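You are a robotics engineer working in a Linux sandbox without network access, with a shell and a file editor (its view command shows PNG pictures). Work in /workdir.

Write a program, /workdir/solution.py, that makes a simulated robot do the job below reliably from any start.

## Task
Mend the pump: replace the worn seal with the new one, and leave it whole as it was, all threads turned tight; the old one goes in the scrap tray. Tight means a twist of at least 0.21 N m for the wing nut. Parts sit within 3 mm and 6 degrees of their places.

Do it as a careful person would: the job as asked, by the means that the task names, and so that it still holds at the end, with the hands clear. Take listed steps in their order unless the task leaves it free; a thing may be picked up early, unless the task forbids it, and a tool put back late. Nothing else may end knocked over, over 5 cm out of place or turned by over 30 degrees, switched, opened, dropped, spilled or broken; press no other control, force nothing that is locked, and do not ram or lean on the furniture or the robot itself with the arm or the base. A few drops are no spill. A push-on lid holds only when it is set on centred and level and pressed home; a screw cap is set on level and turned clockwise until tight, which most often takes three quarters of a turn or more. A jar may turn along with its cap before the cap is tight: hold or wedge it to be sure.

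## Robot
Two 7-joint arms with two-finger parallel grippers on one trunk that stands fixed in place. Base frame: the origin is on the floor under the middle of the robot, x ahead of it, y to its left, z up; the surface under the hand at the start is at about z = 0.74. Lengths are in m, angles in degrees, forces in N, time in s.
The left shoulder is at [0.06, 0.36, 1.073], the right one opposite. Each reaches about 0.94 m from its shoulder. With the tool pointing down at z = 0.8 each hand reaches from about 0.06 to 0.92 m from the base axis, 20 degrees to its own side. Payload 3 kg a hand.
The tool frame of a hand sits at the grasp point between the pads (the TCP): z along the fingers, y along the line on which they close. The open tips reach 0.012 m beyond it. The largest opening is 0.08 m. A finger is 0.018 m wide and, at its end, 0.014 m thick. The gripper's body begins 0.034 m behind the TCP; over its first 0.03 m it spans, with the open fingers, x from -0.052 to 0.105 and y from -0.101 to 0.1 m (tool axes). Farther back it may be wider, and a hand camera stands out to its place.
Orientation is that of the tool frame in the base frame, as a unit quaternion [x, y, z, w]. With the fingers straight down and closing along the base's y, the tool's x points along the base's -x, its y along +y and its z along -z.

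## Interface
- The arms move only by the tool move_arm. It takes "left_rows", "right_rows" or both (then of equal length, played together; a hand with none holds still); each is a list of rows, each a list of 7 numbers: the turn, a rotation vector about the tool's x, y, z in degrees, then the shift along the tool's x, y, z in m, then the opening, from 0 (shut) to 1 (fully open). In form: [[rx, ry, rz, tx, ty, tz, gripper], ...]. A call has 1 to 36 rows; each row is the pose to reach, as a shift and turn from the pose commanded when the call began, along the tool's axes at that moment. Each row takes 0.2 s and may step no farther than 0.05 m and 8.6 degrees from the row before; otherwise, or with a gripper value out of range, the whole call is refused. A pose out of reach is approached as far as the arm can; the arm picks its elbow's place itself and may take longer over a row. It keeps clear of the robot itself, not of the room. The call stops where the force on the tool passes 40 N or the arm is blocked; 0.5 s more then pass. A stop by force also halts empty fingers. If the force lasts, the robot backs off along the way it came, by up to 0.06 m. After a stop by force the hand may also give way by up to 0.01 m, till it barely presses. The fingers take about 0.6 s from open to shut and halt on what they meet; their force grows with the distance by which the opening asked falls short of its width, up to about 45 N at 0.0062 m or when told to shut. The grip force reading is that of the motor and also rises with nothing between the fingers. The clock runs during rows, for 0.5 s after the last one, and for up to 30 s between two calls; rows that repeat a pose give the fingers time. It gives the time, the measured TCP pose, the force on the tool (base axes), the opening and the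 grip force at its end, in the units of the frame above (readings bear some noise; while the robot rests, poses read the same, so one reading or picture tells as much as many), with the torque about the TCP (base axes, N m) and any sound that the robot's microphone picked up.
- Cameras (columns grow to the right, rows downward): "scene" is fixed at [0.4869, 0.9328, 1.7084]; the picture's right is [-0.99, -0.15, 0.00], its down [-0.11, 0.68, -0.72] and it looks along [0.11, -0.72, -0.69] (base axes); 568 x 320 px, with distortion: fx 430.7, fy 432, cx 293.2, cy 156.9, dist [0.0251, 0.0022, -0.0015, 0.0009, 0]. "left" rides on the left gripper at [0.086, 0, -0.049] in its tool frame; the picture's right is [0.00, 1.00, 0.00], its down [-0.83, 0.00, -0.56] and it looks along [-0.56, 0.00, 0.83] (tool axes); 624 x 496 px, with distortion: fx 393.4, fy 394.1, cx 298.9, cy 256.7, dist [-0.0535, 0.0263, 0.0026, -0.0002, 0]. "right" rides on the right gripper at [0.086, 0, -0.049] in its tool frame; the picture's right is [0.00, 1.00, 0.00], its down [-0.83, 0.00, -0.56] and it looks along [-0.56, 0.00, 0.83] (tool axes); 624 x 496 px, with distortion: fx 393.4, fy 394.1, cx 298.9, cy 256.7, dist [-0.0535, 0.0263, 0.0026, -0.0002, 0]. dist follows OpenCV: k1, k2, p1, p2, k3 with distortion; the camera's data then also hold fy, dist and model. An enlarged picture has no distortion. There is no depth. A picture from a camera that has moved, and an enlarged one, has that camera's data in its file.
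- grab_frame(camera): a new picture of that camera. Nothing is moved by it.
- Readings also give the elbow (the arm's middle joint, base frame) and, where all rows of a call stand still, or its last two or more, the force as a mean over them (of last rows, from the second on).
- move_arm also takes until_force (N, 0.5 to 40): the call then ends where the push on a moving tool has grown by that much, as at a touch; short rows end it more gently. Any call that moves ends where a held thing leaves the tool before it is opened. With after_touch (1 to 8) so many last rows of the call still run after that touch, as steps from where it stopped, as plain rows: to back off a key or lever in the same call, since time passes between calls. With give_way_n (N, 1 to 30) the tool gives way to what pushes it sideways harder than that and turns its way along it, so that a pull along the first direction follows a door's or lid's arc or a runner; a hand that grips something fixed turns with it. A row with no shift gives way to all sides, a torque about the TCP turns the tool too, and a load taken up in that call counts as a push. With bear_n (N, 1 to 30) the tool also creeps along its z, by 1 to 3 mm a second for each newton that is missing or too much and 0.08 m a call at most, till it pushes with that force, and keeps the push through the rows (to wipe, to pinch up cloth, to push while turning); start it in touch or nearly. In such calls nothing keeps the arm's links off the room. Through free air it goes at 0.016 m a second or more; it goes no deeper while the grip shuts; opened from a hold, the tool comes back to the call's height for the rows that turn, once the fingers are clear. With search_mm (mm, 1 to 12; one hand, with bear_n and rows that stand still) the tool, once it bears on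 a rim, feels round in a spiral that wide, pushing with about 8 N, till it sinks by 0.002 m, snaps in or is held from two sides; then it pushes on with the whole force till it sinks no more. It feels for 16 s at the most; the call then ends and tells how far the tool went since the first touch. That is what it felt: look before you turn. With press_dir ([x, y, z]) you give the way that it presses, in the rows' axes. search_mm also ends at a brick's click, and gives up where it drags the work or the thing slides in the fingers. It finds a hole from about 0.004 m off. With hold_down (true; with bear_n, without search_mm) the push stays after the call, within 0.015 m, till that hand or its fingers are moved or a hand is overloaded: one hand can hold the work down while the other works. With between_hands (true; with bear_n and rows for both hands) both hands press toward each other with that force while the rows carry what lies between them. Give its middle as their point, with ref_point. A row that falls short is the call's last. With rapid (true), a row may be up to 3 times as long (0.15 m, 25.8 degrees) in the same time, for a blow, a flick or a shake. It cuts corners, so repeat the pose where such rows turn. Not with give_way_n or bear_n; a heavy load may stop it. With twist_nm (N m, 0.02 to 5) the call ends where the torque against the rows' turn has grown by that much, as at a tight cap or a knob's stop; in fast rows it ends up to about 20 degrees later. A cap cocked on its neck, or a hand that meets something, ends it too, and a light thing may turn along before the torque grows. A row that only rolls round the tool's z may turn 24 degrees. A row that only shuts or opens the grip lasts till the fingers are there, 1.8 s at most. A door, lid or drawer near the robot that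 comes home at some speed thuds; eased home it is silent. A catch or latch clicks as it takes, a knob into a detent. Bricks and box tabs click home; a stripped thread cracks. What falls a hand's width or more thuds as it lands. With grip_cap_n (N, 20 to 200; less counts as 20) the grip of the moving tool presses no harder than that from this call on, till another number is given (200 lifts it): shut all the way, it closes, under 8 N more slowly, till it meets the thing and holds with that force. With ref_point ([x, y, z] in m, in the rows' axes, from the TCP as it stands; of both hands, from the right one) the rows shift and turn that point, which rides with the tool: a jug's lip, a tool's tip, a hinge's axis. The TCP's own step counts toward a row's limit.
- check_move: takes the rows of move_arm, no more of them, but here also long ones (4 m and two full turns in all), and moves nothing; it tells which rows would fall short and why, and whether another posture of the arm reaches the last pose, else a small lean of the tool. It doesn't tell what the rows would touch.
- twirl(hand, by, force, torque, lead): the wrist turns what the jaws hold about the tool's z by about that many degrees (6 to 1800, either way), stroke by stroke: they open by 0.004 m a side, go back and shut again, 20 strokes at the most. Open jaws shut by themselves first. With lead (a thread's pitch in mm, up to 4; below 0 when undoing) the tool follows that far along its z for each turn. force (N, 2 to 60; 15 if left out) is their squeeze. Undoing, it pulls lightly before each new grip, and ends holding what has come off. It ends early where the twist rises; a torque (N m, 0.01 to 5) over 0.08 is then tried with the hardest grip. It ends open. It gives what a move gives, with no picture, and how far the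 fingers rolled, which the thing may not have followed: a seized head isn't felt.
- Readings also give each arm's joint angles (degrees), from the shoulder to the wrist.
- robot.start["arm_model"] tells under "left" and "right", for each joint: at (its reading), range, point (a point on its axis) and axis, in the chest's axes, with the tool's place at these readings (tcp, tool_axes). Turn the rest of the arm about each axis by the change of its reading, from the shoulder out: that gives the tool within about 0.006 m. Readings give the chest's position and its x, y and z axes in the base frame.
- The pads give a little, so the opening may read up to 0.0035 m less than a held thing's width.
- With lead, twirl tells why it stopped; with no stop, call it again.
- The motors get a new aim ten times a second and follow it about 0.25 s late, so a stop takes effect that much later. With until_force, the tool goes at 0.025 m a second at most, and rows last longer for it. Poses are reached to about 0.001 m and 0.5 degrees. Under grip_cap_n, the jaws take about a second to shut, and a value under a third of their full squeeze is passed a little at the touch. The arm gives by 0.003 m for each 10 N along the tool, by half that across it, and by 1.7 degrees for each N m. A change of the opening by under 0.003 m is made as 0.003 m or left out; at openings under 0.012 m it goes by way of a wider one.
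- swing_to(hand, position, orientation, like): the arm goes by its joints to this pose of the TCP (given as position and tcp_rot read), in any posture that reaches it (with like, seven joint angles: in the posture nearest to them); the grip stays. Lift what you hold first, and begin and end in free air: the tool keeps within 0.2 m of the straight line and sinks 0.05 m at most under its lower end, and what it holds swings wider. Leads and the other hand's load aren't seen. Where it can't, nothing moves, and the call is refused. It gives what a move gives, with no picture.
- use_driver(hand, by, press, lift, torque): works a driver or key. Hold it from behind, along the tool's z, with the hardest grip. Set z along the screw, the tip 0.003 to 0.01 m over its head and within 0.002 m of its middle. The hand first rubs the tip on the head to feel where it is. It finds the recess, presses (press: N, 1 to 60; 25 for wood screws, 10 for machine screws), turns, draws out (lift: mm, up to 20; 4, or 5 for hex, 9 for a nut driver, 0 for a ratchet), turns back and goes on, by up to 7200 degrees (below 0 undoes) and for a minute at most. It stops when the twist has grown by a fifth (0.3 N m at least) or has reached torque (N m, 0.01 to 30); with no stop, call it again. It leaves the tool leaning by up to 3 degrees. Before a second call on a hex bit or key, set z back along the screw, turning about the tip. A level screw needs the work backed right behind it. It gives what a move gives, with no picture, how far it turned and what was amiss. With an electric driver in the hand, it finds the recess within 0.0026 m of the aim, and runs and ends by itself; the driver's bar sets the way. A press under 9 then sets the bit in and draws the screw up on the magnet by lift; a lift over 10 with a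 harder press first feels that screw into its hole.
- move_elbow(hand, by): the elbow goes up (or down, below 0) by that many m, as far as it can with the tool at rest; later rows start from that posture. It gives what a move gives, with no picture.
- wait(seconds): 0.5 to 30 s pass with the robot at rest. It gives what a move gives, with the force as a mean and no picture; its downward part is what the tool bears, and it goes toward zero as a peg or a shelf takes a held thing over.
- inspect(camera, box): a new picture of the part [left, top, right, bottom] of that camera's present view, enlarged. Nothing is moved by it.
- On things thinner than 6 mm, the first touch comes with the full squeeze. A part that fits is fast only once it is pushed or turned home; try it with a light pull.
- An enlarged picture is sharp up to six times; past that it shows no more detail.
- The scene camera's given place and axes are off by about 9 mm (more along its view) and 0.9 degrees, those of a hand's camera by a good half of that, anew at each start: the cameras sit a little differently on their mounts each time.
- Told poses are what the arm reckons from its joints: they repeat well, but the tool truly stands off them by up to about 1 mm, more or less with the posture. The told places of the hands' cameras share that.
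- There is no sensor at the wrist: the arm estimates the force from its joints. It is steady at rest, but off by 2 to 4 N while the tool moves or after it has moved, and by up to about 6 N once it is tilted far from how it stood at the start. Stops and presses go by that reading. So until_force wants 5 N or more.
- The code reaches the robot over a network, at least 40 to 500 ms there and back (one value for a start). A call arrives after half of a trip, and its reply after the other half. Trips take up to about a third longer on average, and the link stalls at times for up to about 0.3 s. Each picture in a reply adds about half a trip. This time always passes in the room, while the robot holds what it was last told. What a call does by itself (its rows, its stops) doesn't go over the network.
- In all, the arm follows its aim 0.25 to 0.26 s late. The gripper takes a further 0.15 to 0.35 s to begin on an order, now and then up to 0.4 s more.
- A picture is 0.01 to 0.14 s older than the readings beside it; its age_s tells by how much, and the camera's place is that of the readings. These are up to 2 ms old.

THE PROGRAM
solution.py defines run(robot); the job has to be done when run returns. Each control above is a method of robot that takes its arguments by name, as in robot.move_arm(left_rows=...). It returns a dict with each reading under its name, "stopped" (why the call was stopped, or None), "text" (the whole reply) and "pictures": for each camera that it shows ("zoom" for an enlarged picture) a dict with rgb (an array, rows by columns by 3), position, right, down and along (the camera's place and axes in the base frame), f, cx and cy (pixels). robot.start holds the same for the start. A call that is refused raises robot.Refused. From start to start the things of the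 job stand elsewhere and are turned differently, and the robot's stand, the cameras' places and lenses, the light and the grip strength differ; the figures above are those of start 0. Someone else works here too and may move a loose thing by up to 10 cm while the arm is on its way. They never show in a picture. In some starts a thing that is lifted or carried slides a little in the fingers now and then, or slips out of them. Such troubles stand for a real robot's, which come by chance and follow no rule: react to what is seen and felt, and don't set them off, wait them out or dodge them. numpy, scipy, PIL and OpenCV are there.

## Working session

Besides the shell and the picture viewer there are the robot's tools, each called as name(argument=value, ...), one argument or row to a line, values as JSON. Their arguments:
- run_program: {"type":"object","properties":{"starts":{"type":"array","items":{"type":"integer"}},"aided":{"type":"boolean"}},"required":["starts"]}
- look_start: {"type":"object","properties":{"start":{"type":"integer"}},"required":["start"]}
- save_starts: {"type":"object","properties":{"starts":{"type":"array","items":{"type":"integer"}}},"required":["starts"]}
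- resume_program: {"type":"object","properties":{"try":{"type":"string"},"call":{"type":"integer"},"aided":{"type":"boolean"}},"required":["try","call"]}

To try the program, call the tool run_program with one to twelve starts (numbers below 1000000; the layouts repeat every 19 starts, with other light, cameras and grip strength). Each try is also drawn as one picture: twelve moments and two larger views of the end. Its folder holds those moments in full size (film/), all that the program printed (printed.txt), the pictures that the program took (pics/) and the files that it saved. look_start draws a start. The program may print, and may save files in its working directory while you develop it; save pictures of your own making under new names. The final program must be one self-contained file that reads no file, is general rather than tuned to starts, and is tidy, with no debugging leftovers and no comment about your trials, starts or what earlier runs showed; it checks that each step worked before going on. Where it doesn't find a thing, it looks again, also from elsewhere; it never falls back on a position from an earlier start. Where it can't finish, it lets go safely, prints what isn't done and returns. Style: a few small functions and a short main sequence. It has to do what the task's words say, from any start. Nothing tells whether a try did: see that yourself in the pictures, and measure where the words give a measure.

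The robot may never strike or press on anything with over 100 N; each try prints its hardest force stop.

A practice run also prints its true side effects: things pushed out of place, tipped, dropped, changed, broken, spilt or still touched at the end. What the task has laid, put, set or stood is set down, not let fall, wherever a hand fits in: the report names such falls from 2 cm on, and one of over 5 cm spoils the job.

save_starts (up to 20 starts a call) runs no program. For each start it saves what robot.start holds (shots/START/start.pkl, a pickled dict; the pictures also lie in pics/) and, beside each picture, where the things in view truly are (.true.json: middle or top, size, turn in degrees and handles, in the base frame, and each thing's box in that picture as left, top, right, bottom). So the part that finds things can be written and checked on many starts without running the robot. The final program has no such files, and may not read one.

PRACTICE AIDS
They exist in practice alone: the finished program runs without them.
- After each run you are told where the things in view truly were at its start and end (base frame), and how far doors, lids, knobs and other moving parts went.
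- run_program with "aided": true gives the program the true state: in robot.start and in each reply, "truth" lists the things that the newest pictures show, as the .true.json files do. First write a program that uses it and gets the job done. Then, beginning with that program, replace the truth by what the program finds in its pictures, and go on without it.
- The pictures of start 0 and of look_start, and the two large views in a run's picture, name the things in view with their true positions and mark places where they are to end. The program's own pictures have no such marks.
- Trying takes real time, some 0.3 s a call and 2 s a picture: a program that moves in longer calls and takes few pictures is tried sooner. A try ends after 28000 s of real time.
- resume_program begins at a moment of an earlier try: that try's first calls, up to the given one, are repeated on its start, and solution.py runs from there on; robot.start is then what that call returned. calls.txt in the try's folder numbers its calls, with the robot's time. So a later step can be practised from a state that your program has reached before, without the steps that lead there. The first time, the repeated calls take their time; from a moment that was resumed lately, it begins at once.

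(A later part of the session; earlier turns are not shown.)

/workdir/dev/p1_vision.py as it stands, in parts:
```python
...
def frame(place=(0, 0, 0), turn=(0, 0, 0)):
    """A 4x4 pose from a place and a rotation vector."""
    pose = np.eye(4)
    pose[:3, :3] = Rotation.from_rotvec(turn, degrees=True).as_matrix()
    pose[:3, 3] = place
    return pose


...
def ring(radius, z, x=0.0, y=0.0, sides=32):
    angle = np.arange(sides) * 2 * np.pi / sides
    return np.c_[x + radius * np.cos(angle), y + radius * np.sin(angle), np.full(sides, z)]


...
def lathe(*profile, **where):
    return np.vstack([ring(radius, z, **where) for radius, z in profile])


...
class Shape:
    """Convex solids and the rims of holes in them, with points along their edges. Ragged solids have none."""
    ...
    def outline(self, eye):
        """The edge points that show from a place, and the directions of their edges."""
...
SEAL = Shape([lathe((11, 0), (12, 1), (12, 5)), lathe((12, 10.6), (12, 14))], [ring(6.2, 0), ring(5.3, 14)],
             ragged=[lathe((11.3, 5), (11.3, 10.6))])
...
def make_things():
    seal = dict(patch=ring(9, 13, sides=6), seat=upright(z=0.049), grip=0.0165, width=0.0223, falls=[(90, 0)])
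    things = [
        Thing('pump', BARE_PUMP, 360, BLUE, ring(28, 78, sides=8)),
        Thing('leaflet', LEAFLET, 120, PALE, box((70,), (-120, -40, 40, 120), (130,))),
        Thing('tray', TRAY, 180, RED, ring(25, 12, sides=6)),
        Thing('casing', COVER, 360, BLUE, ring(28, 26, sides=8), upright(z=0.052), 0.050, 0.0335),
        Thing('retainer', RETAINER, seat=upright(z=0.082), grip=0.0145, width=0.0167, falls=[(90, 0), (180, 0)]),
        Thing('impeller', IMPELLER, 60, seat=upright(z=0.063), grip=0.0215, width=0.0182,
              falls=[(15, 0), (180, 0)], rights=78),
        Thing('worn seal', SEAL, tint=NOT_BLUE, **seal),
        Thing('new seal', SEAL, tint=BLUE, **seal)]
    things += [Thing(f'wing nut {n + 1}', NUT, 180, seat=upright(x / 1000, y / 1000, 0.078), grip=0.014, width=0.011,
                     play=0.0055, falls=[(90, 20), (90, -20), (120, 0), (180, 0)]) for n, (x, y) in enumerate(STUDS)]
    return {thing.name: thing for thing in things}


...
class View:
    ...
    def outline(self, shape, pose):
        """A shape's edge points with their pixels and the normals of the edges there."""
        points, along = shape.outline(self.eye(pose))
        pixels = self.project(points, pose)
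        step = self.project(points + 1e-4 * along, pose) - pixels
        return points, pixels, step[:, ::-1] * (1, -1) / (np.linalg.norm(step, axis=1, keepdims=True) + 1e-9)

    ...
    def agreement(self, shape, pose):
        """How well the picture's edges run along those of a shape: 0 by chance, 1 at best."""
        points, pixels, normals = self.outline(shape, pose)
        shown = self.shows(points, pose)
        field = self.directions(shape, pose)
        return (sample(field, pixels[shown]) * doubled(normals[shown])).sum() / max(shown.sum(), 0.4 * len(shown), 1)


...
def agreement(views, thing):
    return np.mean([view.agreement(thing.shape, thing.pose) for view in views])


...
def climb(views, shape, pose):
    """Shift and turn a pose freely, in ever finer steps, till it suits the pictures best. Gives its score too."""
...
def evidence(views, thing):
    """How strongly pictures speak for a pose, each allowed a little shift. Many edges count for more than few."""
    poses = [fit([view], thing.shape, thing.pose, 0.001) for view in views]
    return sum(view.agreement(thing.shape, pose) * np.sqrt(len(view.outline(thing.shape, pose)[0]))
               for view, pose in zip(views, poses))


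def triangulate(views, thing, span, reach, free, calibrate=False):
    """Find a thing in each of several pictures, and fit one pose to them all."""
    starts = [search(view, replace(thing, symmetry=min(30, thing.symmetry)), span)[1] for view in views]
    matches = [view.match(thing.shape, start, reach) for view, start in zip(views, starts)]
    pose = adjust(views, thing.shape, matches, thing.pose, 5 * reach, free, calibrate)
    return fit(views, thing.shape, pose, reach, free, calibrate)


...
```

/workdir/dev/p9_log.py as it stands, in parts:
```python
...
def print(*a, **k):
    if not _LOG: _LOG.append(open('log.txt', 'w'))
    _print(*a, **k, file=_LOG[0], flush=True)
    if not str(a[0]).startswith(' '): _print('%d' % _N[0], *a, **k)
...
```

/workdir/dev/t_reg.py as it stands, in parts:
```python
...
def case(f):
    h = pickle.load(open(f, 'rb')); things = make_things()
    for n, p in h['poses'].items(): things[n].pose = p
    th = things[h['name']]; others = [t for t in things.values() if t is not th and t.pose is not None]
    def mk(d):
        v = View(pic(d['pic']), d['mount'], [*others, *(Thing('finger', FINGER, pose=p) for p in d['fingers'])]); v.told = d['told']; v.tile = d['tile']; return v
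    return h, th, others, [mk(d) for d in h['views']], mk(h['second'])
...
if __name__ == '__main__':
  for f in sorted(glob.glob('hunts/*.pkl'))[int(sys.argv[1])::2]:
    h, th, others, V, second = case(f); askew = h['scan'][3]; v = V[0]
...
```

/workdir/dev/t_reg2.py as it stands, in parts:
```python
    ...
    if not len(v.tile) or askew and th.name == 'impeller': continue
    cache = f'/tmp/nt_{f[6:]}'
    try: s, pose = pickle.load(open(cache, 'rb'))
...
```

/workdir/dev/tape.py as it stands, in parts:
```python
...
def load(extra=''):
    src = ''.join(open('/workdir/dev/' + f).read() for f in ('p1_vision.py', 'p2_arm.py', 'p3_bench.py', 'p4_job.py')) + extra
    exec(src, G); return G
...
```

View /tmp/m.png

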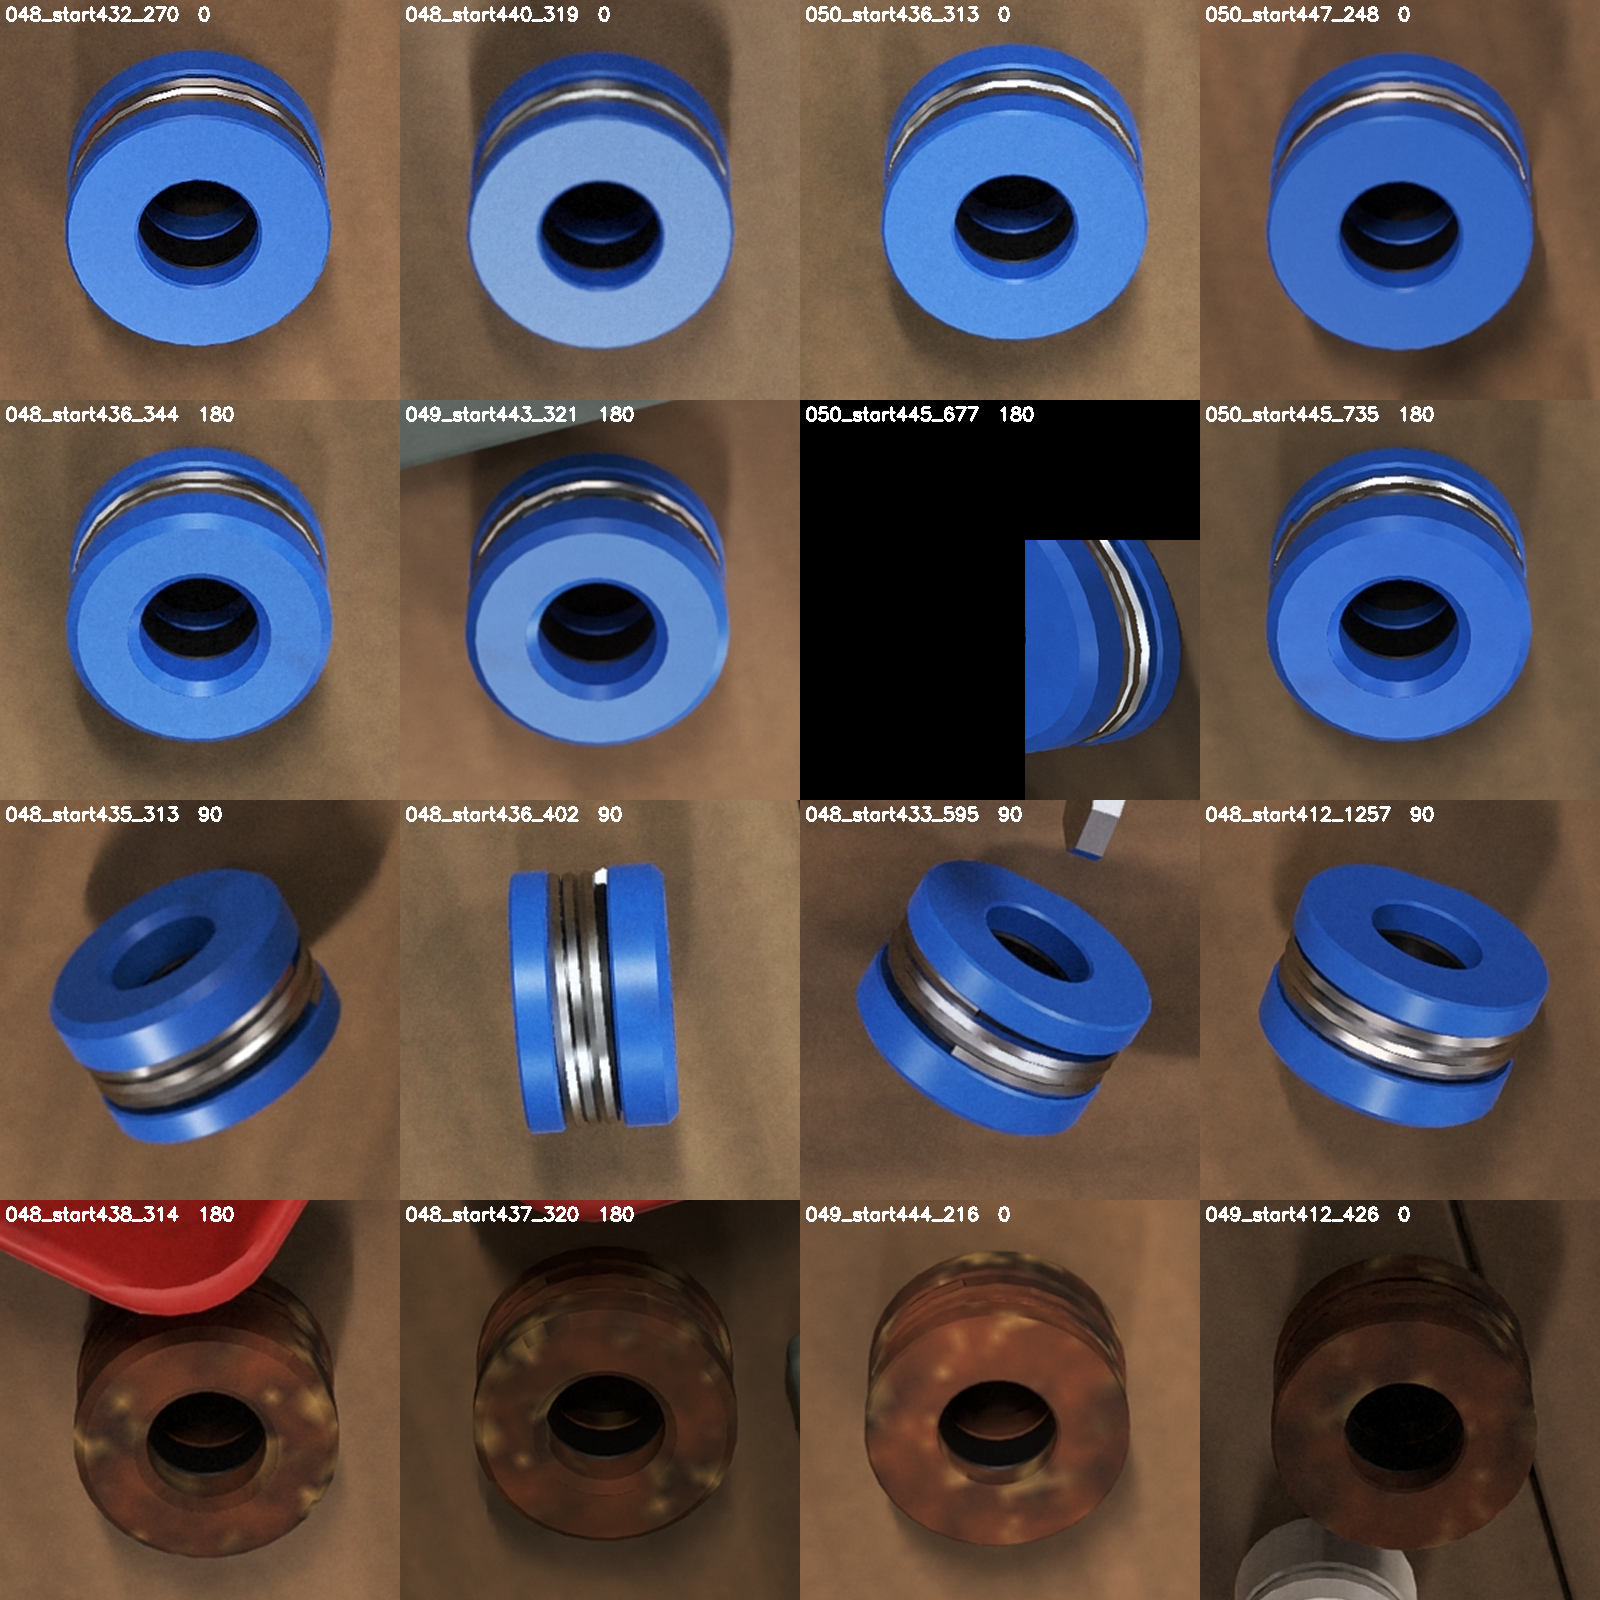

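```bash
cd /workdir/dev; cat > t_ends.py <<'EOF'
from t_reg import *
S2 = Shape([lathe((11, 0), (12, 1), (12, 5)), lathe((12, 10.6), (12, 14))], [ring(6.2, 0), ring(5.3, 1), ring(5.3, 14)], ragged=[lathe((11.3, 5), (11.3, 10.6))])
CH = lambda a, b: Shape([], [ring(a, 0), ring(b, 0)], 1, [lathe((11.8, 0.2), (11.8, 14))])
for f in sorted(glob.glob('hunts/*.pkl'))[int(sys.argv[1])::2]:
    h = pickle.load(open(f, 'rb'))
    if h['name'] != 'new seal' or f[6:-4] in ('050_start448_543',): continue
    h, th, others, V, second = case(f); v = V[0]
    s, pose = pickle.load(open(f'/tmp/nt_{f[6:]}', 'rb')); views = [v, second]
    ends = [pose, pose @ frame((0, 0, 14e-3), (180, 0, 0))]; ends.sort(key=tilt_of); row = ''
    for shape in (SEAL, S2):
        t2 = replace(th, shape=shape)
        B = [climb(views, shape, triangulate(views, replace(t2, pose=p), 0.012, shape.radius / 12, range(6)))[1] for p in ends]
        P = [[climb([w], shape, p)[1] for w in views] for p in B]
        A = np.array([[(w.agreement(shape, q), len(w.outline(shape, q)[0])) for w, q in zip(views, qs)] for qs in P])
        ev = [evidence(views, replace(t2, pose=p)) for p in B]; e2 = (A[..., 0] * np.sqrt(A[..., 1])).sum(axis=1)
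        row += ' | a %s n %s ev %.2f ev2 %.2f' % (A[..., 0].mean(axis=1).round(2), A[..., 1].mean(axis=1).round().astype(int), ev[1] / ev[0], e2[1] / e2[0])
    ch = [[w.agreement(CH(11, 6.2), q) for w, q in zip(views, qs)] for qs in P]
    print('%-18s found %3d true %-4s' % (f[6:-4], h['tilt'], h['true'].split('tilt')[-1]), row, 'chamfer', np.round(ch[1], 2), flush=True)
EOF
(OMP_NUM_THREADS=1 python3 t_ends.py 0 > /tmp/f0.txt 2>&1 &) ; OMP_NUM_THREADS=1 timeout 570 python3 t_ends.py 1 > /tmp/f1.txt 2>&1; while pgrep -f t_ends.py >/dev/null; do sleep 2; done; cat /tmp/f0.txt /tmp/f1.txt | sort -k5
```

```text
050_start436_383   found   0 true       | a [0.79 0.8 ] n [172 268] ev 1.00 ev2 1.26 | a [0.79 0.8 ] n [172 268] ev 1.00 ev2 1.26 chamfer [0.67 0.68]
049_start443_354   found 179 true       | a [0.83 0.82] n [194 270] ev 1.04 ev2 1.17 | a [0.83 0.82] n [194 270] ev 1.04 ev2 1.17 chamfer [0.66 0.84]
049_start442_399   found   0 true       | a [0.84 0.77] n [182 258] ev 1.16 ev2 1.08 | a [0.84 0.77] n [182 258] ev 1.16 ev2 1.08 chamfer [0.51 0.74]
048_start435_336   found 179 true       | a [0.9  0.82] n [204 270] ev 1.06 ev2 1.06 | a [0.9  0.82] n [204 270] ev 1.06 ev2 1.06 chamfer [0.62 0.84]
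048_start440_360   found   0 true  0    | a [0.86 0.66] n [204 267] ev 0.90 ev2 0.88 | a [0.86 0.66] n [204 267] ev 0.90 ev2 0.88 chamfer [0.49 0.38]
048_start435_383   found   0 true  0    | a [0.87 0.69] n [204 266] ev 0.84 ev2 0.91 | a [0.87 0.69] n [204 266] ev 0.84 ev2 0.91 chamfer [0.53 0.4 ]
050_start447_248   found   0 true  0    | a [0.88 0.62] n [200 170] ev 0.77 ev2 0.65 | a [0.88 0.62] n [200 170] ev 0.77 ev2 0.65 chamfer [0.38 0.39]
048_start433_310   found   0 true  0    | a [0.88 0.62] n [200 205] ev 0.84 ev2 0.72 | a [0.88 0.62] n [200 205] ev 0.84 ev2 0.72 chamfer [0.35 0.38]
050_start448_585   found   1 true  0    | a [0.88 0.66] n [204 246] ev 0.81 ev2 0.82 | a [0.88 0.66] n [204 246] ev 0.81 ev2 0.82 chamfer [0.45 0.39]
049_start443_414   found   0 true  0    | a [0.88 0.67] n [204 219] ev 0.80 ev2 0.79 | a [0.88 0.67] n [204 219] ev 0.80 ev2 0.79 chamfer [0.42 0.38]
048_start440_319   found   0 true  0    | a [0.88 0.68] n [204 266] ev 0.90 ev2 0.88 | a [0.88 0.68] n [204 266] ev 0.90 ev2 0.88 chamfer [0.5  0.43]
048_start436_423   found   0 true  0    | a [0.88 0.69] n [204 250] ev 0.88 ev2 0.87 | a [0.88 0.69] n [204 250] ev 0.88 ev2 0.87 chamfer [0.49 0.4 ]
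050_start436_313   found   0 true  0    | a [0.88 0.7 ] n [204 248] ev 0.80 ev2 0.87 | a [0.88 0.7 ] n [204 248] ev 0.80 ev2 0.87 chamfer [0.48 0.39]
048_start433_619   found   0 true  0    | a [0.89 0.66] n [204 229] ev 0.77 ev2 0.78 | a [0.89 0.66] n [204 229] ev 0.77 ev2 0.78 chamfer [0.48 0.39]
048_start432_270   found   0 true  0    | a [0.89 0.7 ] n [206 250] ev 0.87 ev2 0.86 | a [0.89 0.7 ] n [206 250] ev 0.87 ev2 0.86 chamfer [0.46 0.4 ]
050_start445_677   found   0 true  180  | a [0.65 0.79] n [170 266] ev 1.32 ev2 1.53 | a [0.65 0.79] n [170 266] ev 1.32 ev2 1.53 chamfer [0.66 0.28]
050_start445_735   found   0 true  180  | a [0.8  0.79] n [174 267] ev 1.00 ev2 1.22 | a [0.8  0.79] n [174 267] ev 1.00 ev2 1.22 chamfer [0.62 0.69]
049_start443_321   found 180 true  180  | a [0.82 0.82] n [179 270] ev 1.05 ev2 1.22 | a [0.82 0.82] n [179 270] ev 1.05 ev2 1.22 chamfer [0.66 0.84]
050_start436_359   found 179 true  180  | a [0.85 0.81] n [177 269] ev 1.01 ev2 1.17 | a [0.85 0.81] n [177 269] ev 1.01 ev2 1.17 chamfer [0.64 0.71]
048_start436_344   found 180 true  180  | a [0.85 0.81] n [188 268] ev 1.01 ev2 1.14 | a [0.85 0.81] n [188 268] ev 1.01 ev2 1.14 chamfer [0.67 0.69]
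048_start436_379   found  91 true  90   | a [0.53 0.76] n [243 238] ev 1.42 ev2 1.42 | a [0.53 0.76] n [243 238] ev 1.42 ev2 1.42 chamfer [0.67 0.  ]
048_start412_1257  found  91 true  90   | a [0.55 0.84] n [256 232] ev 1.55 ev2 1.47 | a [0.55 0.84] n [256 232] ev 1.55 ev2 1.47 chamfer [0. 0.]
048_start412_1329  found  91 true  90   | a [0.59 0.73] n [236 248] ev 1.32 ev2 1.28 | a [0.59 0.73] n [236 248] ev 1.32 ev2 1.28 chamfer [0.7  0.69]
049_start443_381   found  91 true  90   | a [0.61 0.78] n [238 246] ev 1.42 ev2 1.30 | a [0.61 0.78] n [238 246] ev 1.42 ev2 1.30 chamfer [0.67 0.95]
048_start436_402   found  90 true  90   | a [0.63 0.79] n [236 252] ev 1.41 ev2 1.29 | a [0.63 0.79] n [236 252] ev 1.41 ev2 1.29 chamfer [0.73 0.93]
048_start435_359   found  89 true  90   | a [0.74 0.64] n [252 236] ev 0.77 ev2 0.84 | a [0.74 0.64] n [252 236] ev 0.77 ev2 0.84 chamfer [ 0. -0.]
048_start435_313   found  89 true  90   | a [0.77 0.79] n [254 232] ev 0.92 ev2 0.98 | a [0.77 0.79] n [254 232] ev 0.92 ev2 0.98 chamfer [0. 0.]
048_start433_595   found  90 true  90   | a [0.82 0.56] n [239 244] ev 0.65 ev2 0.68 | a [0.82 0.56] n [239 244] ev 0.65 ev2 0.68 chamfer [-0.01  0.29]
```

```bash
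cd /workdir/dev; wc -l p*.py; cat p1_vision.py
```

```text
  468 p1_vision.py
  186 p2_arm.py
  311 p3_bench.py
  362 p4_job.py
  124 p9_log.py
 1451 total
"""Replace the worn seal of a small pump.

Every thing on the bench is a set of convex solids. Their edges are fitted to the pictures of the
hand cameras, and the same solids tell where a hand has room. The hand cameras are calibrated on
the pump. Shapes are given in mm, everything else in m and degrees.
"""
from contextlib import suppress
from dataclasses import dataclass, replace
from itertools import islice, product

import cv2
import numpy as np
from scipy.optimize import least_squares, minimize
from scipy.spatial import ConvexHull
from scipy.spatial.transform import Rotation

HOVER = 0.05    # from this far back a hand looks at what it is about to take
PITCH = 0.001   # of the studs' thread
THREAD = 0.0065  # how far a wing nut rises before it is free
TIGHT = 0.55    # the rise of the wrist's twist at which a nut is tight, with room for the error of that reading
SEEN = 0.42     # the agreement of outline and picture from which a thing counts as seen


class Trouble(Exception):
    """A step did not work."""


class Lost(Trouble):
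    """A thing cannot be found."""


# Geometry

def frame(place=(0, 0, 0), turn=(0, 0, 0)):
    """A 4x4 pose from a place and a rotation vector."""
    pose = np.eye(4)
    pose[:3, :3] = Rotation.from_rotvec(turn, degrees=True).as_matrix()
    pose[:3, 3] = place
    return pose


def upright(x=0.0, y=0.0, z=0.0, yaw=0.0):
    return frame((x, y, z), (0, 0, yaw))


def carry(pose, points):
    return np.asarray(points) @ pose[:3, :3].T + pose[:3, 3]


def between(a, b):
    """Pose b in the frame of pose a."""
    return np.linalg.inv(a) @ b


def nudged(pose, shift=(0, 0, 0), turn=(0, 0, 0)):
    """A pose shifted, and turned on the spot, along the axes of the base."""
    return frame(pose[:3, 3] + shift, turn) @ frame(-pose[:3, 3]) @ pose


def turn_of(pose):
    return Rotation.from_matrix(pose[:3, :3]).as_rotvec(degrees=True)


def yaw_of(pose):
    return np.degrees(np.arctan2(pose[1, 0], pose[0, 0]))


def tilt_of(pose):
    return np.degrees(np.arccos(np.clip(pose[2, 2], -1, 1)))


def grid(span, step):
    """Level shifts that cover a square."""
    ticks = np.arange(-round(span / step), round(span / step) + 1) * step
    return np.stack(np.meshgrid(ticks, ticks, 0.0), axis=-1).reshape(-1, 3)


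def ring(radius, z, x=0.0, y=0.0, sides=32):
    angle = np.arange(sides) * 2 * np.pi / sides
    return np.c_[x + radius * np.cos(angle), y + radius * np.sin(angle), np.full(sides, z)]


def oblong(x, y, radius, z):
    """The rim of a rectangle with round corners."""
    rim = carry(upright(yaw=9), ring(radius, z, sides=20))
    return rim + np.sign(rim) * (x - radius, y - radius, 0)


def lathe(*profile, **where):
    return np.vstack([ring(radius, z, **where) for radius, z in profile])


def box(xs, ys, zs):
    return np.array(list(product(xs, ys, zs)), float)


class Shape:
    """Convex solids and the rims of holes in them, with points along their edges. Ragged solids have none."""

    def __init__(self, solids, rims=(), spacing=1.0, ragged=()):
        hulls = [ConvexHull(np.asarray(solid) / 1000) for solid in (*solids, *ragged)]
        self.faces = [np.unique(hull.equations.round(7), axis=0) for hull in hulls]
        self.tops = {hull.max_bound[2] for hull in hulls}
        self.corners = np.vstack([hull.points for hull in hulls])
        self.middle = (self.corners.min(axis=0) + self.corners.max(axis=0)) / 2
        self.radius = np.linalg.norm(self.corners - self.middle, axis=1).max()
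        edges = [edge for hull in hulls[:len(solids)] for edge in self.hull_edges(hull)]
        for rim in rims:
            edges += [(a, b, (0, 0, 1), (0, 0, -1), True) for a, b in zip(rim / 1000, np.roll(rim, 1, 0) / 1000)]
        rows = []
        for a, b, left, right, sharp in edges:
            length = np.linalg.norm(b - a)
            count = max(1, round(length * 1000 / spacing))
            rows += [[*(a + (b - a) * (k + 0.5) / count), *(b - a) / length, *left, *right, sharp]
                     for k in range(count)]
        self.edges = np.array(rows)
        self.skin = np.vstack([self.edges[::len(rows) // 400 + 1, :3], *(solid / 1000 for solid in ragged)])

    @staticmethod
    def hull_edges(hull):
        for i, neighbours in enumerate(hull.neighbors):
            for k, j in enumerate(neighbours):
                left, right = hull.equations[i, :3], hull.equations[j, :3]
                if i < j and left @ right < 0.9999:
                    a, b = hull.points[np.delete(hull.simplices[i], k)]
                    yield a, b, left, right, left @ right < 0.85

    def distance(self, points):
        """How far points lie outside the solids, at least."""
        return np.min([(points @ faces[:, :3].T + faces[:, 3]).max(axis=-1) for faces in self.faces], axis=0)

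    def passage(self, points, ways, margin):
        """What share of their ways points go before they have left the solids behind for good."""
        share = np.zeros(len(points))
        for faces in self.faces:
            change = ways @ faces[:, :3].T + 1e-12
            cross = (margin - points @ faces[:, :3].T - faces[:, 3]) / change
            enter, leave = np.where(change < 0, cross, 0).max(axis=1), np.where(change > 0, cross, 1).min(axis=1)
            share = np.maximum(share, leave * (enter < leave))
        return share

    def hides(self, points, eye):
        return self.passage(points, eye - points, -0.0001) > 0

    def outline(self, eye):
        """The edge points that show from a place, and the directions of their edges."""
        points, along, left, right, sharp = np.split(self.edges, [3, 6, 9, 12], axis=1)
        left, right = ((eye - points) * left).sum(axis=1) > 0, ((eye - points) * right).sum(axis=1) > 0
        shown = (left != right) | (left & (sharp[:, 0] > 0))
        shown[shown] = ~self.hides(points[shown], eye)
        return points[shown], along[shown]


# The things

STUDS = [(51 * np.cos(angle), 51 * np.sin(angle)) for angle in np.radians([115, -115, 0])]
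JIG = ([box((-71.5, 71.5), (-71.5, 71.5), (0, 5.5)), lathe((54, 5.5), (54, 14)), lathe((37.6, 41), (37.6, 52)),
        lathe((4.5, 49), (4.5, 81), sides=12), lathe((3.5, 81), (3.5, 91), sides=12)]
       + [lathe((8.6, 42), (8.6, 52), x=x, y=y, sides=20) for x, y in STUDS]
       + [lathe((2.8, 52), (2.8, 88), x=x, y=y, sides=10) for x, y in STUDS])
CASING = ([lathe((37.8, 0), (37.8, 24.5), (36.3, 26)), lathe((17, 26), (17, 56)), lathe((18.5, 56), (18.5, 62)),
           lathe((10.7, -30), (10.7, -57.7), sides=20)[:, ::-1] + (0, 0, 12)]
          + [lathe((8.3, 0), (8.3, 26.3), x=x, y=y, sides=20) for x, y in STUDS])
WING = np.array([(x, y, z) for y in (-1.4, 1.4) for x, z in
                 [(5.2, 1.5), (9, 1.5), (14.5, 8.5), (14.5, 14.7), (13, 17), (9, 17), (7, 14.7), (5.2, 8.5)]])
BORE = [ring(5.35, z, sides=6) for z in (0, 18)]
VANES = [carry(upright(yaw=turn), [(23, 0, 0), (29, 0, 0), (29, 0, 6), (23, 0, 6)]) for turn in range(0, 360, 10)]
WALLS = [np.vstack([box((-46, 46), (36, 39), (0,)), box((-46, 46), (41, 44), (19.8,))]),
         np.vstack([box((47, 50), (-35, 35), (0,)), box((52, 54.8), (-35, 35), (19.8,))])]

WHOLE_PUMP = Shape(JIG + [solid + (0, 0, 52) for solid in CASING]
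                   + [lathe((6.6, 78), (6.6, 87), x=x, y=y, sides=16) for x, y in STUDS], [ring(11.8, 114)], 2.5)
BARE_PUMP = Shape(JIG, [ring(12, 52)], 2.5, [lathe((30, 14), (30, 41), sides=16)])
COVER = Shape(CASING, [ring(11.8, 62)] + [ring(3.5, 26.3, x, y, 12) for x, y in STUDS], 2)
NUT = Shape([lathe((6.6, 0), (6.6, 9), sides=24), WING, WING * (-1, 1, 1)],
            [ring(3.3, z, sides=24) for z in (0, 9)], 0.6)
RETAINER = Shape([lathe((9, 0), (9, 11.9), (7.6, 13))], [ring(4.9, 0), ring(9, 8.7)])
IMPELLER = Shape([lathe((22, 3), (22, 6)), lathe((9.5, 6), (9.5, 17.5))], [*BORE, *VANES, ring(22, 0)],
                 ragged=[lathe((29, 0), (29, 5.9))])
HEXAGON = Shape([], BORE, 0.3, [lathe((9.5, 0), (9.5, 17.5)), lathe((29, 0), (29, 5.3))])
SEAL = Shape([lathe((11, 0), (12, 1), (12, 5)), lathe((12, 10.6), (12, 14))], [ring(6.2, 0), ring(5.3, 14)],
             ragged=[lathe((11.3, 5), (11.3, 10.6))])
TRAY = Shape([], [oblong(55, 44.2, 11, 20), oblong(50.3, 39.5, 6, 0)], 3,
             [*WALLS, *(wall * (-1, -1, 1) for wall in WALLS), box((-47, 47), (-36, 36), (0, 4))])
LEAFLET = Shape([np.vstack([box((0, 193), (-210, 210), (0,)), box((141,), (-210, 210), (265,))])], spacing=8)

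# Weights of log red, green and blue, and a constant, by which a colour is told from the bench's
BLUE, NOT_BLUE, RED, PALE = (-1, 0, 1, -0.45), (1, 0, -1, 0.45), (1, -1, 0, -0.45), (-1, 0, 1, -0.18)


@dataclass(eq=False)
class Thing:
    name: str
    shape: Shape
    symmetry: int = 0         # the least turn that leaves it as it was; 0 where it is round
    tint: tuple = ()          # its colour, where that matters
    patch: tuple = ()         # points of it that have this colour
    seat: np.ndarray = None   # its pose in the pump's frame
    grip: float = 0.0         # the height of the TCP over its foot when it is held
    width: float = 0.0        # the finger gap then
    play: float = 0.011       # how much wider the fingers open around it
    falls: tuple = ()         # the tilt and roll of each way in which it may lie after a fall
    rights: float = 35        # let go at a smaller tilt than this, it tips onto its foot
    pose: np.ndarray = None

    @property
    def opening(self):
        return self.width + self.play

    @property
    def middle(self):
        return carry(self.pose, self.shape.middle)

    @property
    def bottom(self):
        return carry(self.pose, self.shape.corners)[:, 2].min()

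    def distance(self, points):
        return self.shape.distance(carry(np.linalg.inv(self.pose), points))

    def hides(self, points, eye):
        inward = np.linalg.inv(self.pose)
        return self.shape.hides(carry(inward, points), carry(inward, eye))

    def encloses(self, other):
        """Whether another thing would have to be inside this one, and not just on a shaft or stud of it."""
        core = carry(other.pose, other.shape.middle + ring(0.0065, 0, sides=8))
        return self.shape.radius >= other.shape.radius and np.median(self.distance(core)) < 0.0012

    def attitudes(self, askew):
        """Its poses at the origin: those in which it rests on level ground, or those in which it leans on something."""
        slants = product(range(15, 180, 30), range(0, self.symmetry or 1, 45))
        for tilt, roll in slants if askew else ((0, 0), *self.falls):
            pose = frame(turn=(tilt, 0, 0)) @ upright(yaw=roll)
            pose[:3, 3] -= (*carry(pose, self.shape.middle * (0, 0, 1))[:2], replace(self, pose=pose).bottom)
            half = 180 if tilt % 180 else self.symmetry // 2
            yield from (upright(yaw=yaw_of(self.pose) + turn) @ pose for turn in range(-half, half + 1, 10 + 5 * askew))


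def make_things():
    seal = dict(patch=ring(9, 13, sides=6), seat=upright(z=0.049), grip=0.0165, width=0.0223, falls=[(90, 0)])
    things = [
        Thing('pump', BARE_PUMP, 360, BLUE, ring(28, 78, sides=8)),
        Thing('leaflet', LEAFLET, 120, PALE, box((70,), (-120, -40, 40, 120), (130,))),
        Thing('tray', TRAY, 180, RED, ring(25, 12, sides=6)),
        Thing('casing', COVER, 360, BLUE, ring(28, 26, sides=8), upright(z=0.052), 0.050, 0.0335),
        Thing('retainer', RETAINER, seat=upright(z=0.082), grip=0.0145, width=0.0167, falls=[(90, 0), (180, 0)]),
        Thing('impeller', IMPELLER, 60, seat=upright(z=0.063), grip=0.0215, width=0.0182,
              falls=[(15, 0), (180, 0)], rights=78),
        Thing('worn seal', SEAL, tint=NOT_BLUE, **seal),
        Thing('new seal', SEAL, tint=BLUE, **seal)]
    things += [Thing(f'wing nut {n + 1}', NUT, 180, seat=upright(x / 1000, y / 1000, 0.078), grip=0.014, width=0.011,
                     play=0.0055, falls=[(90, 20), (90, -20), (120, 0), (180, 0)]) for n, (x, y) in enumerate(STUDS)]
    return {thing.name: thing for thing in things}


# Seeing

class View:
    """An enlarged picture, with the correction of its camera's place and the things that block it."""

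    def __init__(self, picture, mount=np.eye(4), blockers=()):
        self.told = frame(picture['position'], Rotation.from_matrix(
            np.c_[picture['right'], picture['down'], picture['along']]).as_rotvec(degrees=True))
        self.mount, self.blockers = mount, [replace(thing) for thing in blockers]
        self.f, self.centre = picture['f'], np.array([picture['cx'], picture['cy']])
        self.log = np.log(np.asarray(picture['rgb'], np.float32) + 12)

    def eye(self, pose=np.eye(4)):
        return between(pose, self.told @ self.mount)[:3, 3]

    def project(self, points, pose=np.eye(4)):
        seen = carry(between(self.told @ self.mount, pose), points)
        return self.centre + self.f * seen[..., :2] / np.maximum(seen[..., 2:], 0.01)

    def scale(self, shape, pose):
        """Pixels to a metre at a thing."""
        return self.f / max(0.03, carry(between(self.told @ self.mount, pose), shape.middle)[2])

    def shows(self, points, pose=np.eye(4)):
        pixels = self.project(points, pose)
        shown = np.all((pixels > 3) & (pixels < np.array(self.log.shape[1::-1]) - 4), axis=-1)
        for other in self.blockers:
            shown[shown] = ~other.hides(carry(pose, points[shown]), self.eye())
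        return shown

    def tinted(self, thing, wood, shifts=np.zeros((1, 3))):
        """For each shift of a thing, whether the picture has its colour there."""
        colours = sample(self.log, self.project(carry(thing.pose, thing.patch / 1000) + shifts[:, None]))
        return np.median((colours - wood) @ thing.tint[:3], axis=1) + thing.tint[3] > 0

    def busy(self, points):
        """Whether the picture has edges of several directions at points, as wood grain has not."""
        corners = sum(cv2.cornerMinEigenVal(plane, 7) for plane in cv2.split(cv2.GaussianBlur(self.log, (0, 0), 1)))
        return sample(cv2.dilate(corners, np.ones((9, 9)))[..., None], self.project(points))[..., 0] > 0.05 ** 2

    def outline(self, shape, pose):
        """A shape's edge points with their pixels and the normals of the edges there."""
        points, along = shape.outline(self.eye(pose))
        pixels = self.project(points, pose)
        step = self.project(points + 1e-4 * along, pose) - pixels
        return points, pixels, step[:, ::-1] * (1, -1) / (np.linalg.norm(step, axis=1, keepdims=True) + 1e-9)

    def directions(self, shape, pose, reach=0.0):
        """For each pixel the doubled angle of the edges within reach, as a vector that is short where there are none."""
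        scale = self.scale(shape, pose)
        blur = max(1.0, 0.00015 * scale)
        dy, dx = (slope * blur for slope in np.gradient(cv2.GaussianBlur(self.log, (0, 0), blur), axis=(0, 1)))
        field = np.dstack([(dx * dx - dy * dy).sum(axis=2), (2 * dx * dy).sum(axis=2)])
        field /= (dx * dx + dy * dy).sum(axis=2, keepdims=True) + 0.003
        return np.pad(cv2.GaussianBlur(field, (0, 0), 0.1 + reach * scale / 2)[1:-1, 1:-1], ((1, 1), (1, 1), (0, 0)))

    def suits(self, field, points, normals):
        """How well directions run along an outline, or each of several. A straight edge or grain does not count."""
        wanted = doubled(normals) - doubled(normals).sum(axis=0) / max(1, len(normals))
        return (sample(field, self.project(points)) * wanted).sum(axis=(-2, -1))

    def match(self, shape, pose, reach):
        """Pair a shape's edge points with edges of the picture within reach."""
        points, pixels, normals = self.outline(shape, pose)
        shown = self.shows(points, pose)
        points, pixels, normals = points[shown], pixels[shown], normals[shown]
        reach = max(2.0, reach * self.scale(shape, pose))
        blur, offsets = max(0.8, reach / 8), np.linspace(-reach, reach, 33)
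        image = cv2.GaussianBlur(self.log, (0, 0), blur)
        ahead, behind = (sample(image, pixels[:, None] + (offsets[:, None] + shift) * normals[:, None])
                         for shift in (blur, -blur))
        contrast = np.linalg.norm(ahead - behind, axis=2)
        inner = contrast[:, 1:-1]
        strength = ((inner >= contrast[:, :-2]) & (inner > contrast[:, 2:])) * inner / (inner + 0.15)
        each, best = np.arange(len(points)), (strength * np.exp(-1.5 * (offsets[1:-1] / reach) ** 2)).argmax(axis=1)
        before, at, after = (contrast[each, best + k] for k in range(3))
        fine = np.clip(0.5 * (before - after) / np.minimum(before - 2 * at + after, -1e-6), -1, 1)
        targets = pixels + (offsets[best + 1] + fine * reach / 16)[:, None] * normals
        return points, targets, normals, strength[each, best]

    def agreement(self, shape, pose):
        """How well the picture's edges run along those of a shape: 0 by chance, 1 at best."""
        points, pixels, normals = self.outline(shape, pose)
        shown = self.shows(points, pose)
        field = self.directions(shape, pose)
        return (sample(field, pixels[shown]) * doubled(normals[shown])).sum() / max(shown.sum(), 0.4 * len(shown), 1)


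def sample(image, pixels):
    flat = np.asarray(pixels, np.float32).reshape(-1, 1, 2)
    parts = [cv2.remap(image, flat[k:k + 30000], None, cv2.INTER_LINEAR, borderMode=cv2.BORDER_REPLICATE)
             for k in range(0, len(flat), 30000)]
    return np.concatenate(parts or [image[:0, :1]]).reshape(*np.shape(pixels)[:-1], image.shape[2])


def doubled(normals):
    return np.c_[normals[:, 0] ** 2 - normals[:, 1] ** 2, 2 * normals[:, 0] * normals[:, 1]]


def agreement(views, thing):
    return np.mean([view.agreement(thing.shape, thing.pose) for view in views])


def best_pose(view, shape, poses, shifts, step):
    """Of some poses, each moved by all shifts, the one whose outline suits a picture best, with its score."""
    field, tiles = view.directions(shape, poses[0], step), np.round(shifts / 0.1) @ (1, 1000, 0)
    best = (0.0, poses[0])
    for tile, pose in product(np.unique(tiles), poses):
        some = shifts[tiles == tile]
        points, _, normals = view.outline(shape, frame(some.mean(axis=0)) @ pose)
        stride = len(points) // max(70, 150000 // len(shifts)) + 1
        points, normals = points[::stride], normals[::stride]
        scores = view.suits(field, carry(pose, points) + some[:, None], normals) / len(points)
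        if scores.max() > best[0]:
            best = (scores.max(), frame(some[scores.argmax()]) @ pose)
    return best


def search(view, thing, span, wood=None):
    """The best pose within span of where a thing is thought to be. With the bench's colour given, its own counts."""
    step = min(thing.shape.radius / 14, span / 8)
    shifts = grid(span, step)
    if wood is not None:
        shifts = shifts[view.tinted(thing, wood, shifts)]
        shifts = shifts[view.shows(thing.middle + shifts)]
    turns = np.arange(-thing.symmetry / 2, thing.symmetry / 2 + 1, 5)
    return best_pose(view, thing.shape, [nudged(thing.pose, turn=(0, 0, turn)) for turn in turns], shifts, step)


def climb(views, shape, pose):
    """Shift and turn a pose freely, in ever finer steps, till it suits the pictures best. Gives its score too."""
    for step in shape.radius / np.array([14, 14, 28, 56]):
        sights = []
        for view in views:
            points, _, normals = view.outline(shape, pose)
            shown = view.shows(points, pose)
            field = view.directions(shape, pose, step) / max(shown.sum(), 0.4 * len(shown), 1)
            sights.append((view, field, points[shown], normals[shown]))

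        def moved(steps):
            turn = np.degrees(steps[3:] * step / shape.radius)
            return pose @ frame(shape.middle + steps[:3] * step, turn) @ frame(-shape.middle)

        def cost(steps):
            scores = [view.suits(field, carry(moved(steps), points), normals) for view, field, points, normals in sights]
            return 0.0003 * steps @ steps - np.mean(scores)

        best = minimize(cost, np.zeros(6), method='Nelder-Mead',
                        options=dict(initial_simplex=np.eye(7, 6), xatol=0.1, fatol=0.002))
        pose = moved(best.x)
    return -best.fun, pose


def adjust(views, shape, matches, pose, reach, free, calibrate):
    """Move a pose along its free axes, and the camera on its mount if asked, till matched edges meet."""
    mount, sizes = views[0].mount, [view.scale(shape, pose) * reach / 4 for view in views]

    def apply(steps):
        change = np.zeros(6)
        change[list(free)] = steps[:len(free)]
        for view in views if calibrate else ():
            view.mount = mount @ frame(steps[-6:-3] / 1000, steps[-3:])
        return nudged(pose, change[:3] / 1000, change[3:])

    def misfit(steps):
        moved = apply(steps)
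        errors = np.concatenate([((view.project(points, moved) - targets) * normals).sum(axis=1) / size
                                 for view, size, (points, targets, normals, _) in zip(views, sizes, matches)])
        weights = np.concatenate([match[3] for match in matches])
        return np.r_[weights * np.sign(errors) * np.sqrt(np.log1p(errors ** 2)), 0.02 * steps]

    return apply(least_squares(misfit, np.zeros(len(free) + 6 * calibrate), max_nfev=15, diff_step=1e-4).x)


def fit(views, shape, pose, reach, free=(0, 1, 5), calibrate=False):
    """Draw a pose onto the edges in the pictures, from a first reach down to a quarter of it."""
    for share in (1, 0.7, 0.5, 0.35, 0.25):
        matches = [view.match(shape, pose, reach * share) for view in views]
        pose = adjust(views, shape, matches, pose, reach * share, free, calibrate)
    return pose


def evidence(views, thing):
    """How strongly pictures speak for a pose, each allowed a little shift. Many edges count for more than few."""
    poses = [fit([view], thing.shape, thing.pose, 0.001) for view in views]
    return sum(view.agreement(thing.shape, pose) * np.sqrt(len(view.outline(thing.shape, pose)[0]))
               for view, pose in zip(views, poses))


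def triangulate(views, thing, span, reach, free, calibrate=False):
    """Find a thing in each of several pictures, and fit one pose to them all."""
    starts = [search(view, replace(thing, symmetry=min(30, thing.symmetry)), span)[1] for view in views]
    matches = [view.match(thing.shape, start, reach) for view, start in zip(views, starts)]
    pose = adjust(views, thing.shape, matches, thing.pose, 5 * reach, free, calibrate)
    return fit(views, thing.shape, pose, reach, free, calibrate)


def refine(view, thing, pose, free):
    """Fit a thing's place along some axes, and its turn where that shows. Gives the agreement and the pose."""
    free += (5,) if thing.symmetry or 40 < tilt_of(pose) < 140 else ()
    pose = fit([view], thing.shape, pose, thing.shape.radius / 12, free)
    seen = view.agreement(thing.shape, pose)
    if thing.shape is IMPELLER:  # one vane is like the next: it takes the hexagonal bore to tell the turn
        fits = [fit([view], HEXAGON, pose @ upright(yaw=turn), 0.001, free) for turn in range(-30, 30, 10)]
        pose = max(fits, key=lambda each: view.agreement(HEXAGON, each))
    return seen, pose


def spot(view, thing, span, wood=None):
    """How well a thing shows within span of where it is thought to be, and its pose there."""
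    starts = (search(view, thing, span, wood)[1], thing.pose)
    return max((refine(view, thing, start, (0, 1)) for start in starts[:1 + (wood is None)]), key=lambda find: find[0])
```

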